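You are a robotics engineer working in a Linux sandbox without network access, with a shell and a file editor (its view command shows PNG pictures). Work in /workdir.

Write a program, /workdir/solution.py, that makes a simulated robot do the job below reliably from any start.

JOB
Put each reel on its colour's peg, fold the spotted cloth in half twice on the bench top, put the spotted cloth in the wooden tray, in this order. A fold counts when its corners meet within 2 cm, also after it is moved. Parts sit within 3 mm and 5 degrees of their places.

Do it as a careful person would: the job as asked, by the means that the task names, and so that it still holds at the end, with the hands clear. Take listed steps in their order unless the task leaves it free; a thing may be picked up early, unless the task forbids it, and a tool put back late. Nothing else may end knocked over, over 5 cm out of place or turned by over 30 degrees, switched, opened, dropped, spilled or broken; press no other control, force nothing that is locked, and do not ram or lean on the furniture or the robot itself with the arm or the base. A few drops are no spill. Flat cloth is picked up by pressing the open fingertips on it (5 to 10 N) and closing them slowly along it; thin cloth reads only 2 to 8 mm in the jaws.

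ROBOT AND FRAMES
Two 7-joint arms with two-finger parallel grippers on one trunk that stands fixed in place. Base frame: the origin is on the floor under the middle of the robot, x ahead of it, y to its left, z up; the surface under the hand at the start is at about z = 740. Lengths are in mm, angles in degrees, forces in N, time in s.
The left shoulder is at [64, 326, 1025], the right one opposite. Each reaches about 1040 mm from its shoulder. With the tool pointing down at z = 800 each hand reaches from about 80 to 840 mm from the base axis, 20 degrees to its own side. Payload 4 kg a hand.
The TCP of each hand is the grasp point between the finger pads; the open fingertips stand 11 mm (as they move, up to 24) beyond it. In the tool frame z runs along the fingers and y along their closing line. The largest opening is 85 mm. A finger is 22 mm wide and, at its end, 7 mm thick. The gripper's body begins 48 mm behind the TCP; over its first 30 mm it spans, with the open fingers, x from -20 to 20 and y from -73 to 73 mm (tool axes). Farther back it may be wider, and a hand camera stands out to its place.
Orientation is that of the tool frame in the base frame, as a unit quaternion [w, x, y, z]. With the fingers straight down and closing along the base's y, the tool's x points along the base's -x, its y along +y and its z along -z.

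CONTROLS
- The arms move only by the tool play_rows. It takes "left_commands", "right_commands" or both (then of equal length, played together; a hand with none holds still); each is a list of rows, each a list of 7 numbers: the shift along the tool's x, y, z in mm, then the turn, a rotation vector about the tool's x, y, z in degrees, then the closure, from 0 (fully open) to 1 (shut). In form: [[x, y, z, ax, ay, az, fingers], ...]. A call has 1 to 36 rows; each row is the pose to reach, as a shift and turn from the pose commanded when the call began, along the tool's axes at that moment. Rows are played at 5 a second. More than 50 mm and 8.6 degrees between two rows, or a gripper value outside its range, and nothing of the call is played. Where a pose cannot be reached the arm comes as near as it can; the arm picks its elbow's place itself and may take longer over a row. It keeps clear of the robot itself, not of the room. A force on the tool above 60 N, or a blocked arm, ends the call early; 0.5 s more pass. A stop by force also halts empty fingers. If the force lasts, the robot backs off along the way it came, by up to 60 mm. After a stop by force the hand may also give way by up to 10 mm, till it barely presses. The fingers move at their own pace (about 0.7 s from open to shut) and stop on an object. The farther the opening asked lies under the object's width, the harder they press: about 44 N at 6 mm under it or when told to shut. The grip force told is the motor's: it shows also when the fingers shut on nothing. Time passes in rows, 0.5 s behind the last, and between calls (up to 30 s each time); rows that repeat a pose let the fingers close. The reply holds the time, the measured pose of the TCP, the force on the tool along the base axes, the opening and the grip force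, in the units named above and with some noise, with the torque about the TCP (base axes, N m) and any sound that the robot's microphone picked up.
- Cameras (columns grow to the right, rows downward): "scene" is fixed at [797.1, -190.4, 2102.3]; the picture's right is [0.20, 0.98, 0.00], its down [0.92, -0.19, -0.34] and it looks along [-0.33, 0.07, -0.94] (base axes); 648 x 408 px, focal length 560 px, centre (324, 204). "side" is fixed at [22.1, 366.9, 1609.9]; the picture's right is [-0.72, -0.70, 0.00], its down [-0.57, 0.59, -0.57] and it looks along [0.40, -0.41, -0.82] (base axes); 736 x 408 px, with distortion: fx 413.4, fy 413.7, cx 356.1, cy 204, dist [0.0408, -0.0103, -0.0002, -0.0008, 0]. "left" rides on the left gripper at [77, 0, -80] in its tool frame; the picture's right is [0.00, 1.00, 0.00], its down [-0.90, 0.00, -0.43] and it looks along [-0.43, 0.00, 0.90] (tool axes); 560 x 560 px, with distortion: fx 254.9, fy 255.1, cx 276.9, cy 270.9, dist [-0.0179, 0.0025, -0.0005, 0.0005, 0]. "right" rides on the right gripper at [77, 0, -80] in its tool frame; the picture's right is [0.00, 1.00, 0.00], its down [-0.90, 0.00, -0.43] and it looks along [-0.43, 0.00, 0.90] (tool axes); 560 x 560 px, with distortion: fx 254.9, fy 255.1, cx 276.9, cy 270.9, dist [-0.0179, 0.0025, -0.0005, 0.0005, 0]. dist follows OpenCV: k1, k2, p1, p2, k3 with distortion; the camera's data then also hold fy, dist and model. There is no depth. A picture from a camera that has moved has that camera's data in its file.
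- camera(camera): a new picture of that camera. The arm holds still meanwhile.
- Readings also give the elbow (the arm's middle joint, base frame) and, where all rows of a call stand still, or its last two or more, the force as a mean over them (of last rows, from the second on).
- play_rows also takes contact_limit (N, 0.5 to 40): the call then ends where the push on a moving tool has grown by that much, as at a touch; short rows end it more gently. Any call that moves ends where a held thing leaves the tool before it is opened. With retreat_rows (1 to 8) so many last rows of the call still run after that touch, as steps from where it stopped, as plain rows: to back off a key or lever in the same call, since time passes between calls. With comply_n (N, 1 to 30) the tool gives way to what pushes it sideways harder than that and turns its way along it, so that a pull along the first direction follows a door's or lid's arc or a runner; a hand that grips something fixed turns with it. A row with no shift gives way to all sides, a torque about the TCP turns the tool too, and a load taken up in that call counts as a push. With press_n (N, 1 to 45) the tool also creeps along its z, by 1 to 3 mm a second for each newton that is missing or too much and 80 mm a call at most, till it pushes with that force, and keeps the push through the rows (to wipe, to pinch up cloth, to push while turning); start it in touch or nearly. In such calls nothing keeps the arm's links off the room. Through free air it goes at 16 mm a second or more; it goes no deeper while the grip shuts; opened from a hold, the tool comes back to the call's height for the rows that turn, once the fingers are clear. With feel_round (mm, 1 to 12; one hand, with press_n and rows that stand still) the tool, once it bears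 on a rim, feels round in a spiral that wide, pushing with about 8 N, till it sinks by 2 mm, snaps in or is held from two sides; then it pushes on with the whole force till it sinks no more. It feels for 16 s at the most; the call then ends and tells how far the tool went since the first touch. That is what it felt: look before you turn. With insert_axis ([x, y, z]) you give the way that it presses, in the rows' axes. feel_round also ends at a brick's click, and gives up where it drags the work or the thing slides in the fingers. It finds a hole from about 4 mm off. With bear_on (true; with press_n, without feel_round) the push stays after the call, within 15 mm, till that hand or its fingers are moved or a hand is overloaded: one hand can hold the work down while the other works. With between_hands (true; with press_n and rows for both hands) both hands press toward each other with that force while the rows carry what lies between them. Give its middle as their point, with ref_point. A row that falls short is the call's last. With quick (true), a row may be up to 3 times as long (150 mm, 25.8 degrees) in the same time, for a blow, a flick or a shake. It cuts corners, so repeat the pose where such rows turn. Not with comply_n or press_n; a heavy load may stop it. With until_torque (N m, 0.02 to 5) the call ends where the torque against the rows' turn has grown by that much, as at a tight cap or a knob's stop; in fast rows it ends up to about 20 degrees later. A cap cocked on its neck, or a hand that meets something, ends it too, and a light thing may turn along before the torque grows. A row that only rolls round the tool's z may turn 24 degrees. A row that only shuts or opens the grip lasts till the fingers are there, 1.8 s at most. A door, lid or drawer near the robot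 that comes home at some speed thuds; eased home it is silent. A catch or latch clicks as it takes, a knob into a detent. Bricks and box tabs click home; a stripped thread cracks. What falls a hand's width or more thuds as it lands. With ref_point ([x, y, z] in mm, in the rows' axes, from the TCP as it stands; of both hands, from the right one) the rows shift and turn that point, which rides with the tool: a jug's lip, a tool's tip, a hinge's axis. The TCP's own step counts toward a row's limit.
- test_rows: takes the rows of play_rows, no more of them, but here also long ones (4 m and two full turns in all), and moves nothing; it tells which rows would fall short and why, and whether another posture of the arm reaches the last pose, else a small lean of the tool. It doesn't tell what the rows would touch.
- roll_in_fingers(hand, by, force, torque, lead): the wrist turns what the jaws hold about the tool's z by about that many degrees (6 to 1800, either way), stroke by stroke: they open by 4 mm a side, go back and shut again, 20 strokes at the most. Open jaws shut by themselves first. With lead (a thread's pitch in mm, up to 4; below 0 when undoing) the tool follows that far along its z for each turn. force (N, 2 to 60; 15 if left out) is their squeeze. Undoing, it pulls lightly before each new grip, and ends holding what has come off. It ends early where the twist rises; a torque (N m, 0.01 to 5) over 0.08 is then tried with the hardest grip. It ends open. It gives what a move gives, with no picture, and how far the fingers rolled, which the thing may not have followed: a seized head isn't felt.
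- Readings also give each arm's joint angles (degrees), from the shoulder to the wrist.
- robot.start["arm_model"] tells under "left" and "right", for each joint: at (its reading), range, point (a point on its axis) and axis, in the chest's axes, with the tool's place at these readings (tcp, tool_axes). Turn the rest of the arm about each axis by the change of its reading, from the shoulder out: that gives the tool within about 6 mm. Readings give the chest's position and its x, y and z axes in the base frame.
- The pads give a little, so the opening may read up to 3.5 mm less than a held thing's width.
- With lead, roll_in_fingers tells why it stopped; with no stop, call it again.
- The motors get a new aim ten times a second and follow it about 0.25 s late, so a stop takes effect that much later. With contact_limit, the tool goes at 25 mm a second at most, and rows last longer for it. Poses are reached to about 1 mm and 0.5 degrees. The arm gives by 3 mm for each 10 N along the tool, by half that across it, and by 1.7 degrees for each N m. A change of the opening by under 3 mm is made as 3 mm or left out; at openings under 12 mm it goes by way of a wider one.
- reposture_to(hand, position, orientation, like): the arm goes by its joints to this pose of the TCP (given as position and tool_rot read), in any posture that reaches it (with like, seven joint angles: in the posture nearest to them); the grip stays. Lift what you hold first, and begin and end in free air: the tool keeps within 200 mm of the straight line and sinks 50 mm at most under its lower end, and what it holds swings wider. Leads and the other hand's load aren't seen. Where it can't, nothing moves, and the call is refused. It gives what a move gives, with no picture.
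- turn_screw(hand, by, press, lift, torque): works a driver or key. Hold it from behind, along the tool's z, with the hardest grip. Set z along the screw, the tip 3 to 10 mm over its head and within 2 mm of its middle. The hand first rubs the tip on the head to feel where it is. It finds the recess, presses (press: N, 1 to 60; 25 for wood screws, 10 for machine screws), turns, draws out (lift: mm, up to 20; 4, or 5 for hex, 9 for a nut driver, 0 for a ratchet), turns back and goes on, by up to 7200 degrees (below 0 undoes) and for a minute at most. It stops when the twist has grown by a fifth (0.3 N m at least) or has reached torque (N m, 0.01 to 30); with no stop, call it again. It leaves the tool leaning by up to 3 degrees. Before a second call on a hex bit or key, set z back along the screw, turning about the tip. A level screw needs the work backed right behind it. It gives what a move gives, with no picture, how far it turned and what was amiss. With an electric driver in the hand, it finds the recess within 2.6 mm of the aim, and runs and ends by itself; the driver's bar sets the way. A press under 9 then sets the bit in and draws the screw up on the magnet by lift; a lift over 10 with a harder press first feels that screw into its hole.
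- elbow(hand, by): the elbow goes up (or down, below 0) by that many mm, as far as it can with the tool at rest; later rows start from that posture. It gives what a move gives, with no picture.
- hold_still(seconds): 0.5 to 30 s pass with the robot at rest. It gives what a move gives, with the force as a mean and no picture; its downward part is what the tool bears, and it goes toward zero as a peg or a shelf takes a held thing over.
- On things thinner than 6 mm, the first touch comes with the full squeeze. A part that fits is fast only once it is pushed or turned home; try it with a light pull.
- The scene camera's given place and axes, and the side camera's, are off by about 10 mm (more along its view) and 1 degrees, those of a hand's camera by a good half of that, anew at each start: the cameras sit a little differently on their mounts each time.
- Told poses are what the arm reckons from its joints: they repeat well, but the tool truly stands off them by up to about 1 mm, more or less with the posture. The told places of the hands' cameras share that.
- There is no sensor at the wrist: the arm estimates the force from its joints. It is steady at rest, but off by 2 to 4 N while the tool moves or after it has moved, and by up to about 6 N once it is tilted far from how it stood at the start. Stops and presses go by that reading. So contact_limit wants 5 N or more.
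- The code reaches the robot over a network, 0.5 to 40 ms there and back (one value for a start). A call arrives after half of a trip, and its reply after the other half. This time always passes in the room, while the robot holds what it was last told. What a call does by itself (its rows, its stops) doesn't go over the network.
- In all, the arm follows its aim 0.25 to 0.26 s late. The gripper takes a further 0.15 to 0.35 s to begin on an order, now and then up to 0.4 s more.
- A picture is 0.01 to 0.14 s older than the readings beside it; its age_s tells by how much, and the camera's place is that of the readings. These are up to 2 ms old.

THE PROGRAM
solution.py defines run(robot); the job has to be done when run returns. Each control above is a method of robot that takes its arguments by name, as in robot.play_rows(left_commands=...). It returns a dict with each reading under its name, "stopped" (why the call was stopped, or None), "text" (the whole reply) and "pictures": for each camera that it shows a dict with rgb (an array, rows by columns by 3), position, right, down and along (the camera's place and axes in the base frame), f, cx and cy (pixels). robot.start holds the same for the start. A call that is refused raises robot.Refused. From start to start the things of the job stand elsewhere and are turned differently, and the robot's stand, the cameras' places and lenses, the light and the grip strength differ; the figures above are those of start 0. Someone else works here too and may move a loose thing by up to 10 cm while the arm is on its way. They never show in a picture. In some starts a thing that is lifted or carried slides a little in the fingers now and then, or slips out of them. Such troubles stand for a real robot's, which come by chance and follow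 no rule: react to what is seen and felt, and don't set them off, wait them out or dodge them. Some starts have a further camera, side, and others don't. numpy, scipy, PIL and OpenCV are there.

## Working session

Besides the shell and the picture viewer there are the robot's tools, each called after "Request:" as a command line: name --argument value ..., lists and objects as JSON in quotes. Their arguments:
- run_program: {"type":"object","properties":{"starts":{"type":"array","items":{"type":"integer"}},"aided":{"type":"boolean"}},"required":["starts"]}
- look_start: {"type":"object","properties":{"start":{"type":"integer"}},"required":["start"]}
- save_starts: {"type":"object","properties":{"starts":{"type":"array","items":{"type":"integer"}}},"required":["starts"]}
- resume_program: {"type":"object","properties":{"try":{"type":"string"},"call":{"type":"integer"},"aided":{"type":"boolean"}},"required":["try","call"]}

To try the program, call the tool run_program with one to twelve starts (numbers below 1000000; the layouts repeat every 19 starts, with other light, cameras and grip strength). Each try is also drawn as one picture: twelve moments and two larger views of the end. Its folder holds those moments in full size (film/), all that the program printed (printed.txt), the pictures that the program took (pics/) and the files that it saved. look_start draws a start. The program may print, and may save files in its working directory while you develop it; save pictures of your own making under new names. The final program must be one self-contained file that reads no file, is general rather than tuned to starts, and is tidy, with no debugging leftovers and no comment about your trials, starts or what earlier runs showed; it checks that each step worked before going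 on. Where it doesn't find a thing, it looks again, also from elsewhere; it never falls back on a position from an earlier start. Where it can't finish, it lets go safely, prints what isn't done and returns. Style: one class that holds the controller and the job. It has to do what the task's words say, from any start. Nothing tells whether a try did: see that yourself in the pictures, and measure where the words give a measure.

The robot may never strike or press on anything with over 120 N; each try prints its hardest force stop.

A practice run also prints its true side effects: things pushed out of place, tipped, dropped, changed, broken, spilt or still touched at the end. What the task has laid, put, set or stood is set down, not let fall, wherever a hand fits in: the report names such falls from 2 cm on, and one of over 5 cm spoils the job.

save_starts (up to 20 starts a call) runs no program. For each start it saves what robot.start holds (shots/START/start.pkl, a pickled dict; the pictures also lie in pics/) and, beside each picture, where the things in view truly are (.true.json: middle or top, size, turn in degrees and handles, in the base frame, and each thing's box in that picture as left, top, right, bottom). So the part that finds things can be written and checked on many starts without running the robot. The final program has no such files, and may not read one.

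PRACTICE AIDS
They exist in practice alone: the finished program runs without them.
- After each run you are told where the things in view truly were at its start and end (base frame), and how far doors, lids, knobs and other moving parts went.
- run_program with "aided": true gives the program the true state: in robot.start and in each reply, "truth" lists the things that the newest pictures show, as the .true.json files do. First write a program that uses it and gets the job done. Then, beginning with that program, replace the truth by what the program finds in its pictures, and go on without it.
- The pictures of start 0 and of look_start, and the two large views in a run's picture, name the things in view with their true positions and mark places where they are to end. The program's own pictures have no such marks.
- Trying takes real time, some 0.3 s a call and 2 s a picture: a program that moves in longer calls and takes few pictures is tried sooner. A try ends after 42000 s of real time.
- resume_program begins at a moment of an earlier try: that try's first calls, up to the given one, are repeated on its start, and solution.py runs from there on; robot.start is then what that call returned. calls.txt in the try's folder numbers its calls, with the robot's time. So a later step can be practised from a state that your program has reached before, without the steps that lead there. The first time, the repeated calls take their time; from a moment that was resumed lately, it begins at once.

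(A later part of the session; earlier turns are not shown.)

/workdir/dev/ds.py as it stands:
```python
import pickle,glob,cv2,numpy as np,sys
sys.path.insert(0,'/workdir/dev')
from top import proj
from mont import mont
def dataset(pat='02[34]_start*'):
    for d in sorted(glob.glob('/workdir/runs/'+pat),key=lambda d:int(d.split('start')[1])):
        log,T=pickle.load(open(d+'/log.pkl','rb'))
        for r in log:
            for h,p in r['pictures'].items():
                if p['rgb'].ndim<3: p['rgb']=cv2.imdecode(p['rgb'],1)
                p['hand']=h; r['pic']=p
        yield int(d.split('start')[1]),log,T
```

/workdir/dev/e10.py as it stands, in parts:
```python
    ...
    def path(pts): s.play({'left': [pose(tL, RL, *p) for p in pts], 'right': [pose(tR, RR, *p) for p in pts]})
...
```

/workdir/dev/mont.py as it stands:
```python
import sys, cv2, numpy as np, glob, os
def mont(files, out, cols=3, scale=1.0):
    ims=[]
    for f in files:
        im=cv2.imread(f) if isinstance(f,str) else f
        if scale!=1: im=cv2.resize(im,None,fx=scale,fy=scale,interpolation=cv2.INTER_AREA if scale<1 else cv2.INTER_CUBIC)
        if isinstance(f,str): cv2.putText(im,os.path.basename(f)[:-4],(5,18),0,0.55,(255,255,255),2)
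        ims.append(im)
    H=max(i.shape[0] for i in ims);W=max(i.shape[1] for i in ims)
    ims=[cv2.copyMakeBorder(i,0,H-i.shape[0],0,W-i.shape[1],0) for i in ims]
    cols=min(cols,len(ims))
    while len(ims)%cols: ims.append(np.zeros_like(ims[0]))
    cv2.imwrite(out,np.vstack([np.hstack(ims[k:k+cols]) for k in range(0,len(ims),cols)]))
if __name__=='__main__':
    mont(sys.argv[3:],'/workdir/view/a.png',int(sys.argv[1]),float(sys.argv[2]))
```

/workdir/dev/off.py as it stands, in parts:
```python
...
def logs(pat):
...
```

Request:
resume_program --try "039_start3" --call 45 --aided true

```text
start 3: the program crashed; ended at 118 s after 21 calls; force stops 0; side effects: cover cloth is still touched; picture: runs/061_start3/film.png
truly, at the start (base frame, mm): red waxed thread reel middle [385.0, 145.0, 769.0], turned -90.0 degrees; yellow waxed thread reel middle [543.0, 57.0, 760.0], turned -76.0 degrees; blue waxed thread reel middle [217.0, 138.0, 754.0], turned -93.0 degrees; green waxed thread reel middle [313.0, 200.0, 760.0], turned -44.0 degrees; black waxed thread reel middle [444.0, 145.0, 769.0], turned -90.0 degrees; spotted cloth middle [462.0, -204.0, 741.0], its own corners [[321.0, -5.0, 741.0], [295.0, -366.0, 741.0], [594.0, -396.0, 741.0], [620.0, -35.0, 742.0]], 100% lying open; bench top top [585.0, -255.0, 740.0], turned -90.0 degrees; sewing tray top [384.0, -513.0, 745.0], turned -85.0 degrees; reel stand middle [385.0, 60.0, 771.0], turned -90.0 degrees; reel board middle [385.0, 100.0, 747.0], turned -90.0 degrees; wooden tray middle [384.0, -513.0, 752.0], turned -85.0 degrees
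truly, at the end (base frame, mm): red waxed thread reel middle [385.0, 145.0, 769.0], turned -90.0 degrees; yellow waxed thread reel middle [543.0, 57.0, 760.0], turned -76.0 degrees; blue waxed thread reel middle [217.0, 138.0, 754.0], turned -93.0 degrees; green waxed thread reel middle [313.0, 200.0, 760.0], turned -44.0 degrees; black waxed thread reel middle [444.0, 145.0, 769.0], turned -90.0 degrees; spotted cloth middle [485.0, -102.0, 742.0], its own corners [[327.0, -190.0, 741.0], [335.0, -190.0, 743.0], [635.0, -190.0, 742.0], [628.0, -186.0, 741.0]], 52% lying open; bench top top [585.0, -255.0, 740.0], turned -90.0 degrees; sewing tray top [384.0, -513.0, 745.0], turned -85.0 degrees; reel stand middle [385.0, 60.0, 771.0], turned -90.0 degrees; reel board middle [385.0, 100.0, 747.0], turned -90.0 degrees; wooden tray middle [384.0, -513.0, 752.0], turned -85.0 degrees
[350,-25,740] [[327,-190,741],[335,-190,743],[635,-190,742],[628,-186,741]]
Traceback (most recent call last):
  File "solution.py", line 1247, in run
    s.go({'right': [pose([560, -250, 950], -60), pose([430, -330, 950], -150), tip_pose(A + [-70, -150, 110], -180 + 15, -45)]}, settle=2); s.snap('right')
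    ~~~~^^^^^^^^^^^^^^^^^^^^^^^^^^^^^^^^^^^^^^^^^^^^^^^^^^^^^^^^^^^^^^^^^^^^^^^^^^^^^^^^^^^^^^^^^^^^^^^^^^^^^^^^^^^^^^^^^^^^^^^^^^^^^^^^^^
  File "solution.py", line 363, in go
    raise self.Trouble(f"a move ended early ({stop})")
<run_path>.Job.Trouble: a move ended early (out of reach)
```

```bash
cd /workdir && python3 - <<'EOF'
import sys; sys.path.insert(0,'/workdir/dev')
from off import *
from mont import mont
ims=[v['rgb'][:440,:,::-1].copy() for n,s,L in logs('061*') for v in L][-6:]
mont(ims,'/workdir/view/a.png',3,1)
EOF
```

```text
(no output)
```

View /workdir/view/a.png

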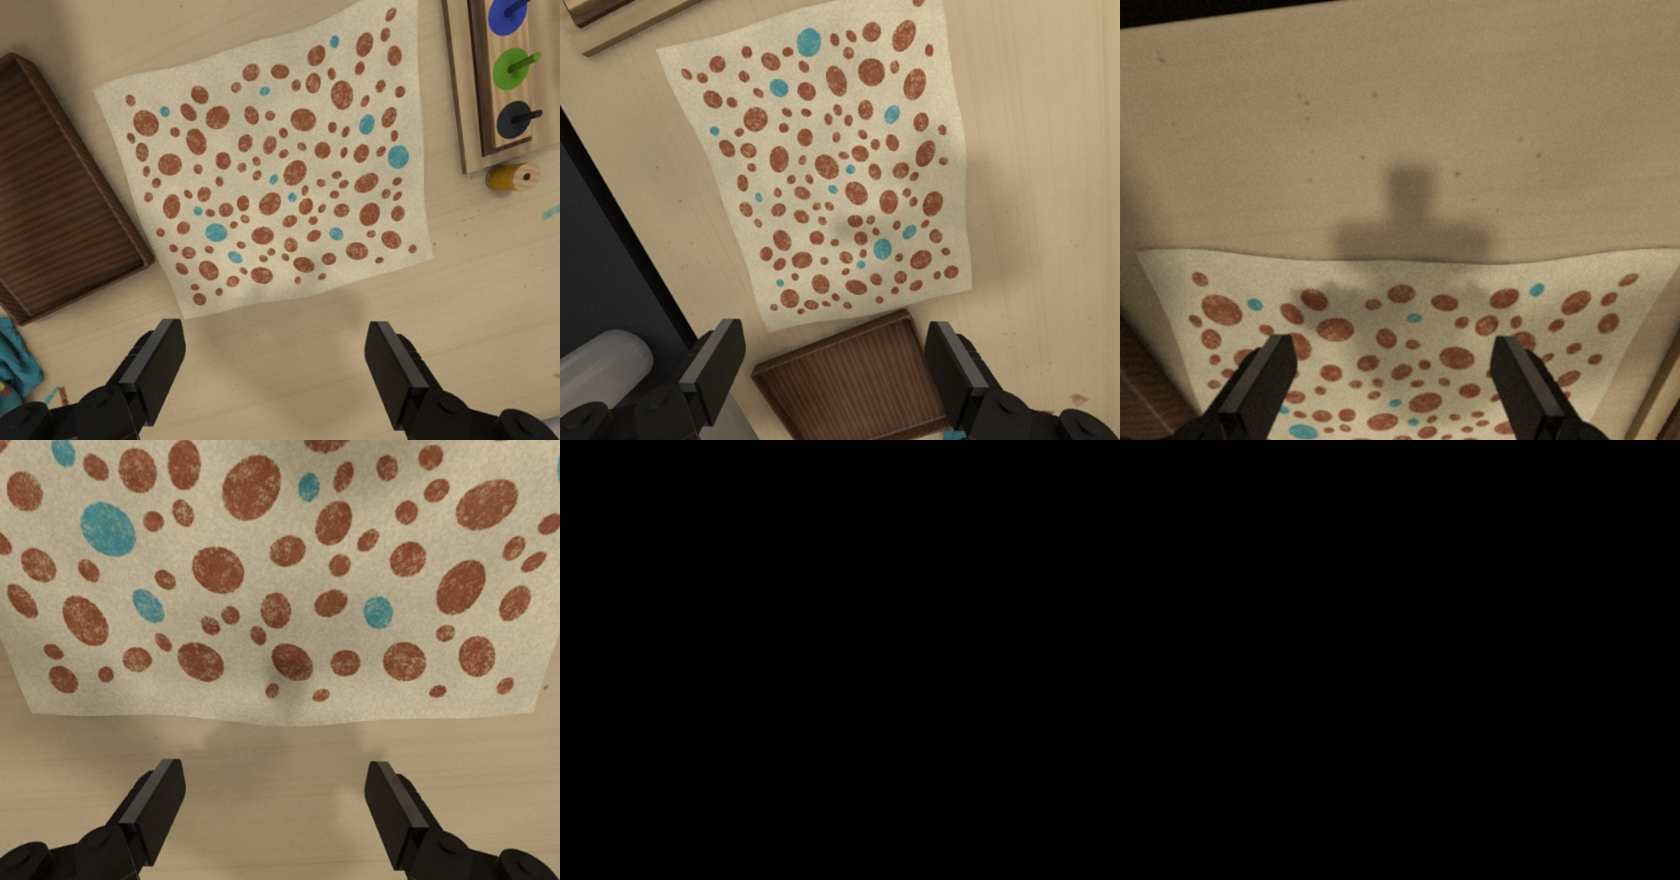

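```bash
cd /workdir && wc -l src/*.py dev/*.py && cat mk.sh && cat src/a_head.py src/a_tools.py src/b_motion.py
```

```text
    94 src/a_head.py
   192 src/a_tools.py
   107 src/b_motion.py
   174 src/c_sight.py
   125 src/d_parts.py
    40 src/e_survey.py
   266 src/f_reels.py
   172 src/g_cloth.py
     6 dev/all.py
   107 dev/base.py
    20 dev/dbg.py
    12 dev/ds.py
    26 dev/e1.py
    22 dev/e10.py
    33 dev/e11.py
    12 dev/e12.py
    25 dev/e2.py
    26 dev/e3.py
    15 dev/e4.py
    24 dev/e5.py
    24 dev/e6.py
    20 dev/e7.py
    18 dev/e8.py
    36 dev/e9.py
     5 dev/emb.py
     1 dev/emb3.py
     2 dev/keys.py
    26 dev/kin.py
    12 dev/last.py
    34 dev/lib.py
    15 dev/mont.py
    11 dev/multi.py
    23 dev/off.py
    17 dev/ov.py
    14 dev/ov2.py
    12 dev/own.py
    16 dev/own2.py
    13 dev/pk.py
     6 dev/reach.py
    10 dev/sheet.py
    12 dev/side.py
    13 dev/t1.py
    16 dev/t2.py
    21 dev/t3.py
     8 dev/t4.py
     8 dev/t5.py
    18 dev/top.py
    29 dev/x_c.py
    94 dev/x_cloth.py
    32 dev/x_data.py
    35 dev/x_fold.py
    15 dev/x_g.py
    21 dev/x_i.py
    51 dev/x_j.py
    21 dev/x_k.py
    26 dev/x_l.py
    15 dev/x_m.py
    26 dev/x_n.py
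    19 dev/x_p.py
    10 dev/x_r.py
    18 dev/x_reels.py
    20 dev/x_s.py
    12 dev/x_stand.py
    23 dev/x_t.py
     8 dev/zoom.py
  2384 total
#!/bin/bash
# usage: mk.sh experiment [extra python]
cd /workdir; cat src/*.py dev/dbg.py dev/lib.py dev/$1.py > solution.py; echo "$2" >> solution.py; python3 -m py_compile solution.py
"""Put the reels on their pegs, fold the spotted cloth twice and lay it in the tray."""
from collections import namedtuple
from itertools import combinations, product

import cv2
import numpy as np
from scipy import ndimage
from scipy.optimize import least_squares
from scipy.sparse.csgraph import connected_components
from scipy.spatial import cKDTree
from scipy.spatial.transform import Rotation

X, Y, Z = np.eye(3)
HANDS = ("left", "right")
SIDE = {"left": 1, "right": -1}
FULL_OPENING = 85.0
FINGER_REACH = ([0, 20, 30, 40, 50, 60, 70, 85], [24, 23.6, 23, 22.1, 20.7, 18.9, 16.4, 11])
FINGER_WIDTH = 22.0
WRIST_BEHIND_TCP = 310.0
CAMERA_IN_TOOL = np.array([77.0, 0.0, -80.0])
EASY_POSTURE = [-10, 25, -35, 85, 15, 75, 140]
BENCH_Z = 740.0
CLOTH_Z = BENCH_Z + 1.5
LAYER_Z = (CLOTH_Z, CLOTH_Z + 2.5, CLOTH_Z + 7.0)
COLOURS = ("red", "yellow", "blue", "green", "black")
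DARK = len(COLOURS)
REEL_RADIUS, REEL_LENGTH = 14.5, 40.0
PEG_PITCH, PEG_LENGTH = 49.2, 30.0
# Shifts along the tool's x and y, as complex numbers, by which a reel feels for its peg.
PEG_SEARCH = [0] + [radius * np.exp(1j * np.radians(angle + turn)) for radius, turn in ((1.9, 0), (3.3, 30), (3.8, 0))
                    for angle in (0, 180, 60, 240, 300, 120)]
DISC_Z = BENCH_Z + 23.3
BOARD_Z = BENCH_Z + 9.0
TRAY_SIZE, TRAY_Z = (255.0, 225.0), BENCH_Z + 25.0
CARRY_Z = BENCH_Z + 112.0
# Yaw, pitch, height and offset from the cloth's middle of the views that calibrate a hand's camera.
CLOTH_VIEWS = ((30, -7, 400, 0, 0), (80, -28, 300, 20, -80), (100, -7, 200, -100, 120),
               (140, 10, 290, 0, 0), (190, -7, 200, 100, 120), (240, -7, 320, -90, -90))

# The fingertips' way, level and in height, that lays a hanging cloth down folded: first fold, second fold.
FIRST_LAY = ((0, 15, 160, 200, 320), (181, 174, 154, 134, 6))
SECOND_LAY = ((0, 15, 160, 200, 300), (155, 142, 122, 100, 8))
FIRST_BIAS, SECOND_BIAS, SECOND_TWIST = 5.0, 1.0, 0.0
FIRST_INSET, SECOND_INSET = 18.0, 3.0
FIRST_OPENING, SECOND_OPENING = 38.0, 40.0
SECOND_TILT = 35.0

Part = namedtuple("Part", "place turn score fit")
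Cloth = namedtuple("Cloth", "spots outline corners")


def attitude(yaw=0.0, pitch=0.0, roll=0.0):
    """Tool axes. All zero: fingers down, closing along y; pitch leans the fingers away from the camera."""
    turn = Rotation.from_euler("ZYX", [yaw, -pitch, roll], degrees=True)
    return turn.as_matrix() @ np.diag([-1.0, 1.0, -1.0])


def heading(degrees):
    return np.array([np.cos(np.radians(degrees)), np.sin(np.radians(degrees)), 0.0])


def bearing(vector):
    return np.degrees(np.arctan2(vector[1], vector[0]))


def unit(vector):
    return vector / np.linalg.norm(vector, axis=-1, keepdims=True)


def wrap(angle, period=360.0):
    return (angle + period / 2) % period - period / 2


def pose(point, yaw=0.0, pitch=0.0, roll=0.0, opening=FULL_OPENING):
    """A hand's pose: TCP, attitude and opening in one vector, so that poses can be interpolated."""
    return np.array([*point, yaw, pitch, roll, opening], float)


def tip_pose(point, yaw=0.0, pitch=0.0, roll=0.0, opening=FULL_OPENING):
    """The pose that puts the middle between the fingertips at a point."""
    along = attitude(yaw, pitch, roll)[:, 2]
    return pose(point - along * np.interp(opening, *FINGER_REACH), yaw, pitch, roll, opening)


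def corner_pose(point, yaw, pitch, opening=0.0):
    """The pose that puts the lowest edge of the leaning fingertips at a point."""
    edge = attitude(yaw, pitch)[:, 0] * FINGER_WIDTH / 2 * np.clip(pitch / 12, -1, 1)
    return tip_pose(point - edge, yaw, pitch, opening=opening)


def moved(start, shift=(0, 0, 0), opening=None):
    return np.array([*(start[:3] + shift), *start[3:6], start[6] if opening is None else opening])




def flat(vector):
    return np.array([vector[0], vector[1], 0.0])


def at_height(point, z):
    return np.array([point[0], point[1], z])


def across(vector):
    """The level direction a quarter turn to the left of a vector."""
    return heading(bearing(vector) + 90)


def mirrored(points, origin, direction):
    normal = across(direction)
    return points - 2 * np.outer((points - origin) @ normal, normal)


def meeting_point(origins, directions):
    """The point nearest to some lines, and its distance from each."""
    normals = np.eye(3) - directions[:, :, None] * directions[:, None, :]
    point = np.linalg.lstsq(normals.sum(0), np.einsum("nij,nj->i", normals, origins), rcond=None)[0]
    return point, np.linalg.norm(np.einsum("nij,nj->ni", normals, point - origins), axis=1)


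def fitted_line(points):
    middle = points.mean(0)
    return middle, np.linalg.svd(points - middle, full_matrices=False)[2][0]


def blurred(image, sigma):
    return cv2.GaussianBlur(image.astype(np.float32), (0, 0), sigma)


def blueness(rgb):
    """Blue over red: the light's strength drops out, and pale cloth stands out from pale wood."""
    light = np.log(blurred(rgb, 1.2).clip(0) + 3)
    return light[..., 2] - light[..., 0]


def local_level(values, mask, sigma):
    """The mean of the masked values around each pixel."""
    small = [cv2.resize(a.astype(np.float32), None, fx=0.125, fy=0.125, interpolation=cv2.INTER_AREA)
             for a in (values * mask, mask)]
    total, weight = (blurred(a, sigma / 8) + 1e-3 * a.mean() for a in small)
    return cv2.resize(total / np.maximum(weight, 1e-9), values.shape[::-1])


def match_spots(known, seen, least=8):
    """Lay known spots (x, y, signed radius) on seen ones.

    Gives the turn and the shift as complex numbers and the paired indices, or None.
    """
    if min(len(known), len(seen)) < least:
        return None
    a, b = (s[:, 0] + 1j * s[:, 1] for s in (known, seen))
    alike = np.abs(known[:, 2, None] - seen[:, 2]) < 0.8 + 0.15 * np.abs(seen[:, 2])
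    guesses = []
    for m, n in combinations(np.argsort(-np.abs(seen[:, 2]))[:9], 2):
        first, second = np.meshgrid(a[alike[:, m]], a[alike[:, n]])
        fits = np.abs(np.abs(second - first) / abs(b[n] - b[m]) - 1) < 0.15
        turns = (b[n] - b[m]) / (second - first)[fits]
        guesses.extend(zip(turns, b[m] - turns * first[fits]))
    if not guesses:
        return None
    turns, shifts = np.array(guesses).T
    places = (b - shifts[:, None]) / turns[:, None]
    gaps, nearest = cKDTree(known[:, :2]).query(np.stack([places.real, places.imag], axis=-1))
    turn, shift = guesses[np.argmax(np.sum(alike[nearest, np.arange(len(b))] * np.exp(-(gaps / 4) ** 2), axis=1))]
    for limit in (6, 5, 4, 4):
        gaps = np.where(alike, np.abs((turn * a + shift)[:, None] - b), np.inf)
        i = np.flatnonzero(gaps.min(1) < limit)
        j = gaps.argmin(1)[i]
        if len(i) < least:
            return None
        turn = np.vdot(a[i] - a[i].mean(), b[j] - b[j].mean()) / np.sum(np.abs(a[i] - a[i].mean()) ** 2)
        shift = b[j].mean() - turn * a[i].mean()
    turn /= abs(turn)
    return turn, b[j].mean() - turn * a[i].mean(), i, j


def carried(points, turn, shift):
    """Points of the bench's plane, turned and shifted."""
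    places = turn * (points[..., 0] + 1j * points[..., 1]) + shift
    return np.stack([places.real, places.imag, points[..., 2]], axis=-1)


def whole_corners(corners):
    """The corners as a parallelogram. One that is hidden or curled up is put where the others say it is."""
    signs = np.array([[1], [-1], [1], [-1]])
    if np.linalg.norm(np.sum(signs * corners, axis=0)) < 6:
        return corners - signs * np.mean(signs * corners, axis=0)
    choices = []
    for k in range(4):
        a, b, c = (corners[(k + n) % 4] for n in (1, 2, 3))
        if abs(unit(a - b) @ unit(c - b)) < 0.08:
            choices.append((np.linalg.norm(np.cross(a - b, c - b)), np.roll([a + c - b, a, b, c], k, axis=0)))
    return max(choices, key=lambda choice: choice[0])[1] if choices else None


def above(values, limit, width=0.16):
    return np.clip(0.5 + (values - limit) / width, 0, 1)


def colour_maps(rgb, valid):
    """How much each pixel looks like each of the COLOURS, and how dark it is, measured against the wood."""
    light = rgb.sum(2)
    wood = np.median(rgb[valid & (light > np.percentile(light[valid], 60))], axis=0)
    level = np.log((blurred(rgb, 0.7) + 4) / (wood + 4))
    warm, cool, bright = level[..., 0] - level[..., 1], level[..., 2] - level[..., 1], level.max(2)
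    coloured = [above(warm, 0.52, 0.25) * above(cool, -0.55),
                above(0.65 * bright - cool, 0.38, 0.25) * above(warm, -0.06) * above(-warm, -0.5),
                above(cool, 0.44, 0.2) * above(warm, -0.55),
                above(-warm, 0.13) * above(-cool, 0.26)]
    black = np.maximum(above(-bright, 1.1, 0.4), above(-bright, 0.5) * above(cool - warm, 0.2, 0.12))
    black *= above(cool, -0.3) * (1 - np.max(coloured, axis=0))
    return np.dstack([*coloured, black, above(-bright, 0.7, 0.8)]).astype(np.float32)


def ring(radius, z, count, normal, area, channel, gain, cost):
    """Samples of a surface: point, normal (None: outward), area, map, and the score gain * map - cost."""
    around = np.array([heading(a) for a in (np.arange(count) + 0.37 * (z + radius)) * 360 / count])
    normals = around if normal is None else np.tile(normal, (count, 1))
    return np.c_[around * radius + z * Z, normals, np.tile([area / count, channel, gain, cost], (count, 1))]


def reel_shape(colour):
    channel = COLOURS.index(colour)
    band = 2 * np.pi * REEL_RADIUS * 3.4
    parts = [ring(REEL_RADIUS - 0.8, z, 22, None, band, channel, 2, 1) for z in np.linspace(-15.3, 15.3, 10)]
    for end in (-1, 1):
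        z = end * REEL_LENGTH / 2
        parts += [ring(1.5, z, 4, end * Z, 150, DARK, 1, 0), ring(2.6, z, 10, end * Z, 350, DARK, 1, 0),
                  ring(5.5, z, 14, end * Z, 500, DARK, -1, 0),
                  ring(13, z, 16, end * Z, 300, channel, -1, 0)]
    return np.concatenate(parts)


def peg_shape(colour):
    """A peg on its coloured disc, from the disc's middle."""
    channel = COLOURS.index(colour)
    parts = [ring(r, 0, 20, Z, area, channel, gain, 0)
             for r, area, gain in ((11, 150, 1), (16.5, 400, 1), (20, 400, -1), (24, 150, -1))]
    for radius, top, gain in ((2.0, PEG_LENGTH - 1, 1), (6.5, PEG_LENGTH + 3, -1)):
        parts += [ring(radius, z, 8, None, 150, channel, gain, 0) for z in np.linspace(top - 18, top, 6)]
    return np.concatenate(parts)


def stand_shape(colours=COLOURS):
    along = np.eye(10)[0] * PEG_PITCH
    return np.concatenate([peg_shape(colour) + (COLOURS.index(colour) - 2) * along for colour in colours])


def standing_on(axis):
    """The least turn that brings z onto an axis."""
    return Rotation.align_vectors([axis], [Z])[0]


def hand_surface(opening):
    """Points on the outside of the gripper, in the tool's frame."""
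    inner, tip = opening / 2, np.interp(opening, *FINGER_REACH)
    boxes = [((-11, 11), (inner + 1, inner + 8), (tip - 20, tip)), ((-11, 11), (inner + 2, inner + 15), (tip - 40, tip - 22)),
             ((-20, 20), (inner + 4, inner + 30), (-48, tip - 42)), ((-20, 20), (0, 73), (-78, -48)),
             ((-60, -35), (0, 38), (-125, -80)), ((65, 100), (0, 38), (-110, -75)), ((-45, 45), (0, 45), (-260, -125))]
    points = np.array([p for box in boxes for p in product(*(np.linspace(*span, 4) for span in box))])
    return np.r_[points, points * [1, -1, 1]]


def best_crease(first, second):
    """The line whose mirror lays some points best on their partners: a point on it and its direction."""
    middle = np.mean([first, second], axis=(0, 1))
    a, b = ((points - middle) @ [1, 1j, 0] for points in (first, second))
    return middle, heading(np.angle(np.sum(a * b), deg=True) / 2)


def edge_point(outline, origin, direction):
    """Where a line from a point inside the cloth leaves its outline; NaN if that part was not seen."""
    along = (outline - origin) @ direction
    close = (np.abs((outline - origin) @ across(direction)) < 14) & (along > 0)
    return origin + direction * (np.median(along[close]) if close.sum() > 5 else np.nan)


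def tray_shape():
    """The tray's rim, dark inside and pale outside, from the middle of its top."""
    parts = []
    for inset, gain in ((30, 1), (12, 1), (3, 2), (-4, -2), (-14, -2)):
        x, y = np.array(TRAY_SIZE) / 2 - inset
        points = [(a * x, b * y, 0) for t in np.linspace(-0.9, 0.9, 8) for a, b in ((t, 1), (t, -1), (1, t), (-1, t))]
        parts.append(np.c_[points, np.tile([*Z, 100, DARK, gain, 0], (len(points), 1))])
    return np.concatenate(parts)
class Job:
    """Controller and job."""

    class Trouble(Exception):
        """A step could not be done."""

    def __init__(self, robot):
        self.robot = robot
        self.state = robot.start
        chest = np.array(robot.start["chest position"])
        axes = np.array(robot.start["chest axes"])
        self.shoulder = {h: chest + np.array(robot.start["arm_model"][h]["point"][1]) @ axes for h in HANDS}
        self.aim = {h: pose(self.state[h + "_position"]) for h in HANDS}
        self.mount = {h: np.zeros(6) for h in HANDS}

    # ------------------------------------------------------------------ moving

    def measured(self, hand):
        w, x, y, z = self.state[hand + "_tool_rot"]
        return np.array(self.state[hand + "_position"]), Rotation.from_quat([x, y, z, w]).as_matrix()

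    def here(self, hand):
        """The measured pose, with the yaw on the same turn as the last aim and the opening last asked."""
        point, axes = self.measured(hand)
        yaw, pitch, roll = Rotation.from_matrix(axes @ attitude()).as_euler("ZYX", degrees=True)
        last = self.aim[hand]
        return pose(point, last[3] + wrap(yaw - last[3]), -pitch, roll, last[6])

    def width(self, hand):
        return self.state[hand + "_width"]

    def shortfall(self, hand):
        """How far, in mm or degrees, the hand is from its last aim."""
        return np.abs(self.here(hand) - self.aim[hand]).max()

    def rows(self, hand, poses):
        point, axes = self.measured(hand)
        return [[*map(float, (p[:3] - point) @ axes),
                 *map(float, Rotation.from_matrix(axes.T @ attitude(*p[3:6])).as_rotvec(degrees=True)),
                 float(np.clip(1 - p[6] / FULL_OPENING, 0, 1))] for p in poses]

    def sample(self, paths, step, turn, least):
        """Cut the hands' waypoints into rows that keep in step with each other."""
        knots = np.stack([[self.here(h), *np.atleast_2d(path)] for h, path in paths.items()], axis=1)
        rows = []
        for a, b in zip(knots, knots[1:]):
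            count = max(np.linalg.norm((b - a)[:, :3], axis=1).max() / step,
                        np.linalg.norm((b - a)[:, 3:6], axis=1).max() / turn, least)
            rows.extend(np.linspace(a, b, int(np.ceil(count)) + 1)[1:])
        return np.array(rows)

    def play(self, paths, step=40.0, turn=7.0, least=1, settle=0, **options):
        """Follow waypoints. Gives the reason of an early end, or None."""
        rows = self.sample(paths, step, turn, least)
        rows = np.concatenate([rows, rows[-1:].repeat(settle, axis=0)])
        while len(rows):
            turned = np.abs(rows[:, :, 3] - [self.here(h)[3] for h in paths]).max(axis=1)
            count = min(36, np.argmax(turned > 160) or len(rows))
            batch, rows = rows[:count], rows[count:]
            commands = {h + "_commands": self.rows(h, batch[:, i]) for i, h in enumerate(paths)}
            self.state = self.robot.play_rows(**commands, **options)
            for i, hand in enumerate(paths):
                self.aim[hand] = batch[-1, i]
            if self.state["stopped"]:
                return self.state["stopped"]
            if "out of reach" in self.state["text"] and max(map(self.shortfall, paths)) > 4:
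                return "out of reach"
        return None

    def go(self, paths, **options):
        """Follow waypoints through free space; raise if the hands don't get there."""
        stop = self.play(paths, **options)
        for _ in range(2):
            if stop and "left the tool" in stop:
                stop = self.play({h: np.atleast_2d(p)[-1] for h, p in paths.items()}, **options)
        if stop:
            raise self.Trouble(f"a move ended early ({stop})")

    def can_reach(self, paths):
        rows = self.sample(paths, 150.0, 45.0, 1)
        if len(rows) > 36:
            rows = rows[np.linspace(0, len(rows) - 1, 36).round().astype(int)]
        reply = self.robot.test_rows(**{h + "_commands": self.rows(h, rows[:, i]) for i, h in enumerate(paths)})
        return "fall short" not in reply["text"]

    def stretch(self, hand, target):
        """The vector from the shoulder to the wrist at a pose."""
        return target[:3] - attitude(*target[3:6])[:, 2] * WRIST_BEHIND_TCP - self.shoulder[hand]

    def within_reach(self, hand, target):
        """The pose, shifted level so that the arm is neither stretched nor cramped."""
        arm = self.stretch(hand, target)
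        level = np.linalg.norm(arm[:2])
        limit = np.sqrt(max(690.0 ** 2 - arm[2] ** 2, 0))
        return moved(target, np.append(arm[:2], 0) * (np.clip(level, 290, limit) / level - 1))

    def reposture(self, hand, target):
        x, y, z, w = map(float, Rotation.from_matrix(attitude(*target[3:6])).as_quat())
        self.state = self.robot.reposture_to(hand=hand, position=[float(v) for v in target[:3]],
                                             orientation=[w, x, y, z], like=EASY_POSTURE)
        self.aim[hand] = moved(target, opening=self.aim[hand][6])

    def viewpoint(self, hand, point, height, yaw=0.0, pitch=-7.0):
        """A reachable pose from which the camera, at about that height, has a point of the bench well in view."""
        camera = at_height(point, BENCH_Z + height) - heading(yaw) * height * np.tan(np.radians(pitch + 7))
        return self.within_reach(hand, pose(camera - attitude(yaw, pitch) @ CAMERA_IN_TOOL, yaw, pitch))
```

```bash
cd /workdir && cat src/g_cloth.py
```

```text
    # ------------------------------------------------------------------ the cloth

    def views_over(self, point, height=330, yaws=(-20, -110)):
        if abs(self.here("right")[3] - yaws[0]) > abs(self.here("right")[3] - yaws[-1]):
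            yaws = yaws[::-1]
        self.rise("right")
        return [self.look_from("right", self.viewpoint("right", point, height, yaw)) for yaw in yaws]

    def board_edge(self):
        """The y of the reel board's edge on the cloth's side."""
        return self.stand.place[1] - 45

    def locate_tray(self):
        for offset in ((0, -600), (100, -500), (-60, -720), (250, -650)):
            middle = self.stand.place + [*offset, 0]
            self.tray = self.find_tray(self.views_over(middle, 400), middle)
            if self.tray:
                return
        raise self.Trouble("the tray is nowhere to be seen")

    def top_layer(self, known, views, z):
        """The spots in view, and the known cloth laid so that its own spots cover them."""
        seen = max((self.find_spots(view, self.cloth_middle, 330, z) for view in views), key=len)
        match = match_spots(known.spots, seen)
        if not match:
            raise self.Trouble("the cloth's spots are not recognised")
        return seen[match[3]], Cloth(*(carried(points, *match[:2]) for points in known))

    def leaning(self, hand, point, yaw):
        """The pose with the shut fingertips at a point, leaning toward the shoulder as far as the reach asks."""
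        poses = [tip_pose(point, yaw, 0, -SIDE[hand] * roll, 0) for roll in range(0, 41, 2)]
        return next((p for p in poses if np.linalg.norm(self.stretch(hand, p)) < 700), poses[-1])

    def touch_down(self, grips):
        self.go({hand: moved(grip, Z * 4) for hand, grip in grips.items()}, step=6)
        self.play({hand: self.here(hand) for hand in grips}, least=6, press_n=7)

    def pinch(self, spots, grips, z):
        """Pinch the cloth up at poses that go with these spots. Gives the poses, corrected by a close look."""
        self.go({hand: [pose(at_height(grip, CARRY_Z + 40), *grip[3:6]), moved(grip, Z * 60, FULL_OPENING)]
                 for hand, grip in grips.items()}, settle=2)
        grips = dict(grips)
        for hand, grip in grips.items():
            match = match_spots(spots, self.find_spots(self.snap(hand), grip, 150, z), least=6)
            place = carried(grip[:3], *match[:2]) if match else np.inf
            self.note("close", hand, place - grip[:3], match)
            if np.linalg.norm(place - grip[:3]) > 15:
                raise self.Trouble("the cloth is not where it was")
            grips[hand] = pose(place, *grip[3:])
        self.go({hand: moved(grip, Z * 22) for hand, grip in grips.items()}, settle=1)
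        self.touch_down(grips)
        self.play({hand: moved(self.here(hand), opening=0) for hand in grips}, least=5, press_n=7)
        for _ in range(3):
            self.go({hand: moved(self.here(hand), Z * 2, 0) for hand in grips}, settle=3)
            if min(self.state[hand + "_grip_force"] for hand in grips) > 9:
                break
        self.check_hold(grips)
        return grips

    def check_hold(self, hands):
        self.note("hold", [self.width(hand) for hand in hands])
        if min(map(self.width, hands)) < 1.2:
            raise self.Trouble("the cloth is not in the fingers")

    def let_go(self, hands, opening, shift):
        """Open a little and draw the fingers out of the crease."""
        self.go({hand: moved(self.aim[hand], opening=opening) for hand in hands}, settle=1)
        self.go({hand: moved(self.aim[hand], shift) for hand in hands}, step=11)
        self.go({hand: moved(self.aim[hand], Z * 80) for hand in hands})

    def fold_once(self):
        """Lift the cloth by the ends of its middle line, and lay it down with the left half on top."""
        _, cloth = self.top_layer(self.cloth, self.views_over(self.cloth_middle), CLOTH_Z)
        middle, ahead = best_crease(cloth.corners[[0, 3]], cloth.corners[[1, 2]])
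        middle = at_height(middle - FIRST_BIAS * across(ahead), BENCH_Z)
        ends = [edge_point(cloth.outline, middle, way) - FIRST_INSET * way for way in (-ahead, ahead)]
        grips = {hand: tip_pose(end, bearing(ahead), opening=FIRST_OPENING) for hand, end in zip(HANDS, ends)}
        grips = self.pinch(cloth.spots, grips, CLOTH_Z)
        near, far = (at_height(grips[hand], BENCH_Z) for hand in HANDS)
        middle, half, yaw = (near + far) / 2, np.linalg.norm(far - near) / 2, bearing(far - near)
        start = np.array([max(self.stand.place[0] - 25, 420), self.board_edge() - 25, BENCH_Z])

        def follow(way, **options):
            self.go({hand: [self.leaning(hand, point - SIDE[hand] * half * heading(yaw), yaw) for point, yaw in way]
                     for hand in HANDS}, **options)
            self.check_hold(HANDS)

        top = FIRST_LAY[1][0]
        follow([(middle + Z * z, yaw) for z in (40, top)], step=18)
        follow([(middle + (start - middle) * t + Z * (top + 12 * min(1, 3 * t)), yaw * (1 - t))
                for t in np.linspace(0.2, 1, 5)], step=25, settle=3)
        follow([(start - Y * d + Z * np.interp(d, *FIRST_LAY), 0) for d in np.linspace(0, FIRST_LAY[0][-1], 22)], step=30)
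        self.let_go(HANDS, 16, Z * 32 - Y * 15)
        self.cloth_middle = start - Y * (FIRST_LAY[0][-1] - 80)

    def crease_of(self, outline, origin, way):
        """The line that touches the folded cloth's edge from outside, in about a direction from its middle."""
        points = outline[unit(outline - origin) @ way > 0.3] - origin
        if len(points) < 60:
            raise self.Trouble("the cloth's crease is not to be seen")
        normals = np.array([heading(bearing(way) + angle) for angle in np.arange(-12, 12, 0.2)])
        depths = np.percentile(points @ normals.T, 95, axis=0)
        return origin + normals[depths.argmin()] * depths.min(), across(normals[depths.argmin()])

    def measure_fold(self, before, count):
        """The cloth after a fold, from what it was before. The corners that lie below are found by mirroring."""
        self.park("left")
        z = LAYER_Z[count]
        views = self.views_over(self.cloth_middle, 260)
        spots, top = self.top_layer(before, views, z)
        outline = np.concatenate([self.outline(view, spots, z) for view in views])
        self.cloth_middle = at_height(spots.mean(0), z)
        corners = top.corners.copy()
        ahead = unit(corners[3] - corners[0])
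        below, way = ([1, 2], -across(ahead)) if count == 1 else ([0, 1], -ahead)
        self.crease = self.crease_of(outline, self.cloth_middle, way)
        corners[below] = mirrored(corners[below], *self.crease)
        self.note("folds", count, corners, top)
        return Cloth(spots, outline, corners)

    def fold_again(self):
        """Lift the strip by the middles of its long edges, and lay it down with the far half on top."""
        strip = self.strip = self.measure_fold(self.cloth, 1)
        middle, left = best_crease(strip.corners[[0, 1]], strip.corners[[3, 2]])
        left = heading(bearing(left * np.sign(left[1])) + SECOND_TWIST)
        middle = at_height(middle - 90 * left - SECOND_BIAS * across(left), BENCH_Z)
        yaw = bearing(left)
        ends = {"left": edge_point(strip.outline, middle, left) - SECOND_INSET * left,
                "right": edge_point(strip.outline, middle, -left) + 4 * left}
        self.note("ends", strip, middle, left)
        grips = {"left": corner_pose(ends["left"], yaw, -SECOND_TILT, SECOND_OPENING),
                 "right": corner_pose(ends["right"], yaw - 180, -12, SECOND_OPENING)}
        taken = self.pinch(strip.spots, grips, LAYER_Z[1])
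        ends = {hand: ends[hand] + taken[hand][:3] - grips[hand][:3] for hand in HANDS}
        middle, half = (ends["left"] + ends["right"]) / 2, np.linalg.norm(ends["left"] - ends["right"]) / 2
        x = max(np.clip(self.tray.place[0] - 80, 330, max(385, self.tray.place[0] - 110)), self.stand.place[0] - 160)
        start = np.array([x + SECOND_LAY[0][-1], self.board_edge() - 40 - half, BENCH_Z])

        def follow(way, **options):
            self.go({"left": [corner_pose(point + half * heading(yaw), yaw, -SECOND_TILT) for point, yaw in way],
                     "right": [corner_pose(point - half * heading(yaw), yaw - 180, -12) for point, yaw in way]}, **options)
            self.check_hold(HANDS)

        top = SECOND_LAY[1][0]
        follow([(middle + Z * top, bearing(ends["left"] - ends["right"]))], step=15, settle=3)
        follow([(start + Z * (top + 3), 90)], step=25, settle=3)
        follow([(start - X * d + Z * np.interp(d, *SECOND_LAY), 90) for d in np.linspace(15, SECOND_LAY[0][-1], 20)], step=30)
        self.let_go(HANDS, 22, Z * 37 - X * 25)
        self.cloth_middle = start - X * (SECOND_LAY[0][-1] - 65)

    def lay_in_tray(self):
        """Take the packet by its last crease and trail it, crease first, over the rim into the tray."""
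        self.park("left")
        self.locate_tray()
        packet = self.measure_fold(self.strip, 2)
        crease, along = self.crease
        along = along * np.sign(along[1])
        sides = [edge_point(packet.outline, crease - 40 * across(along), way) for way in (along, -along)]
        point = at_height(crease + along * ((np.mean(sides, axis=0) - crease) @ along) - 16 * across(along), BENCH_Z)
        yaw = bearing(along) - 180
        self.pinch(packet.spots, {"right": tip_pose(point, yaw, opening=48)}, LAYER_Z[2])
        goal_yaw = bearing(self.tray.turn.apply(X))
        goal, back = at_height(self.tray.place, BENCH_Z) - 72 * heading(goal_yaw + 90), heading(goal_yaw + 90)
        middle, entry = point + 60 * heading(yaw + 90), goal + 290 * back
        turns = [(middle + (entry - middle) * t, yaw + (goal_yaw - yaw) * t) for t in np.linspace(0, 1, 5)]
        way = [tip_pose(place - 60 * heading(yaw + 90) + Z * 25, yaw, opening=0) for place, yaw in turns]
        way += [tip_pose(goal + d * back + Z * z, goal_yaw, opening=0) for d, z in ((215, 38), (95, 38), (0, 10))]
        self.go({"right": way}, step=15, turn=5)
        self.check_hold(["right"])
        self.let_go(["right"], 24, Z * 35 - 12 * back)
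        self.cloth_middle = self.tray.place
```

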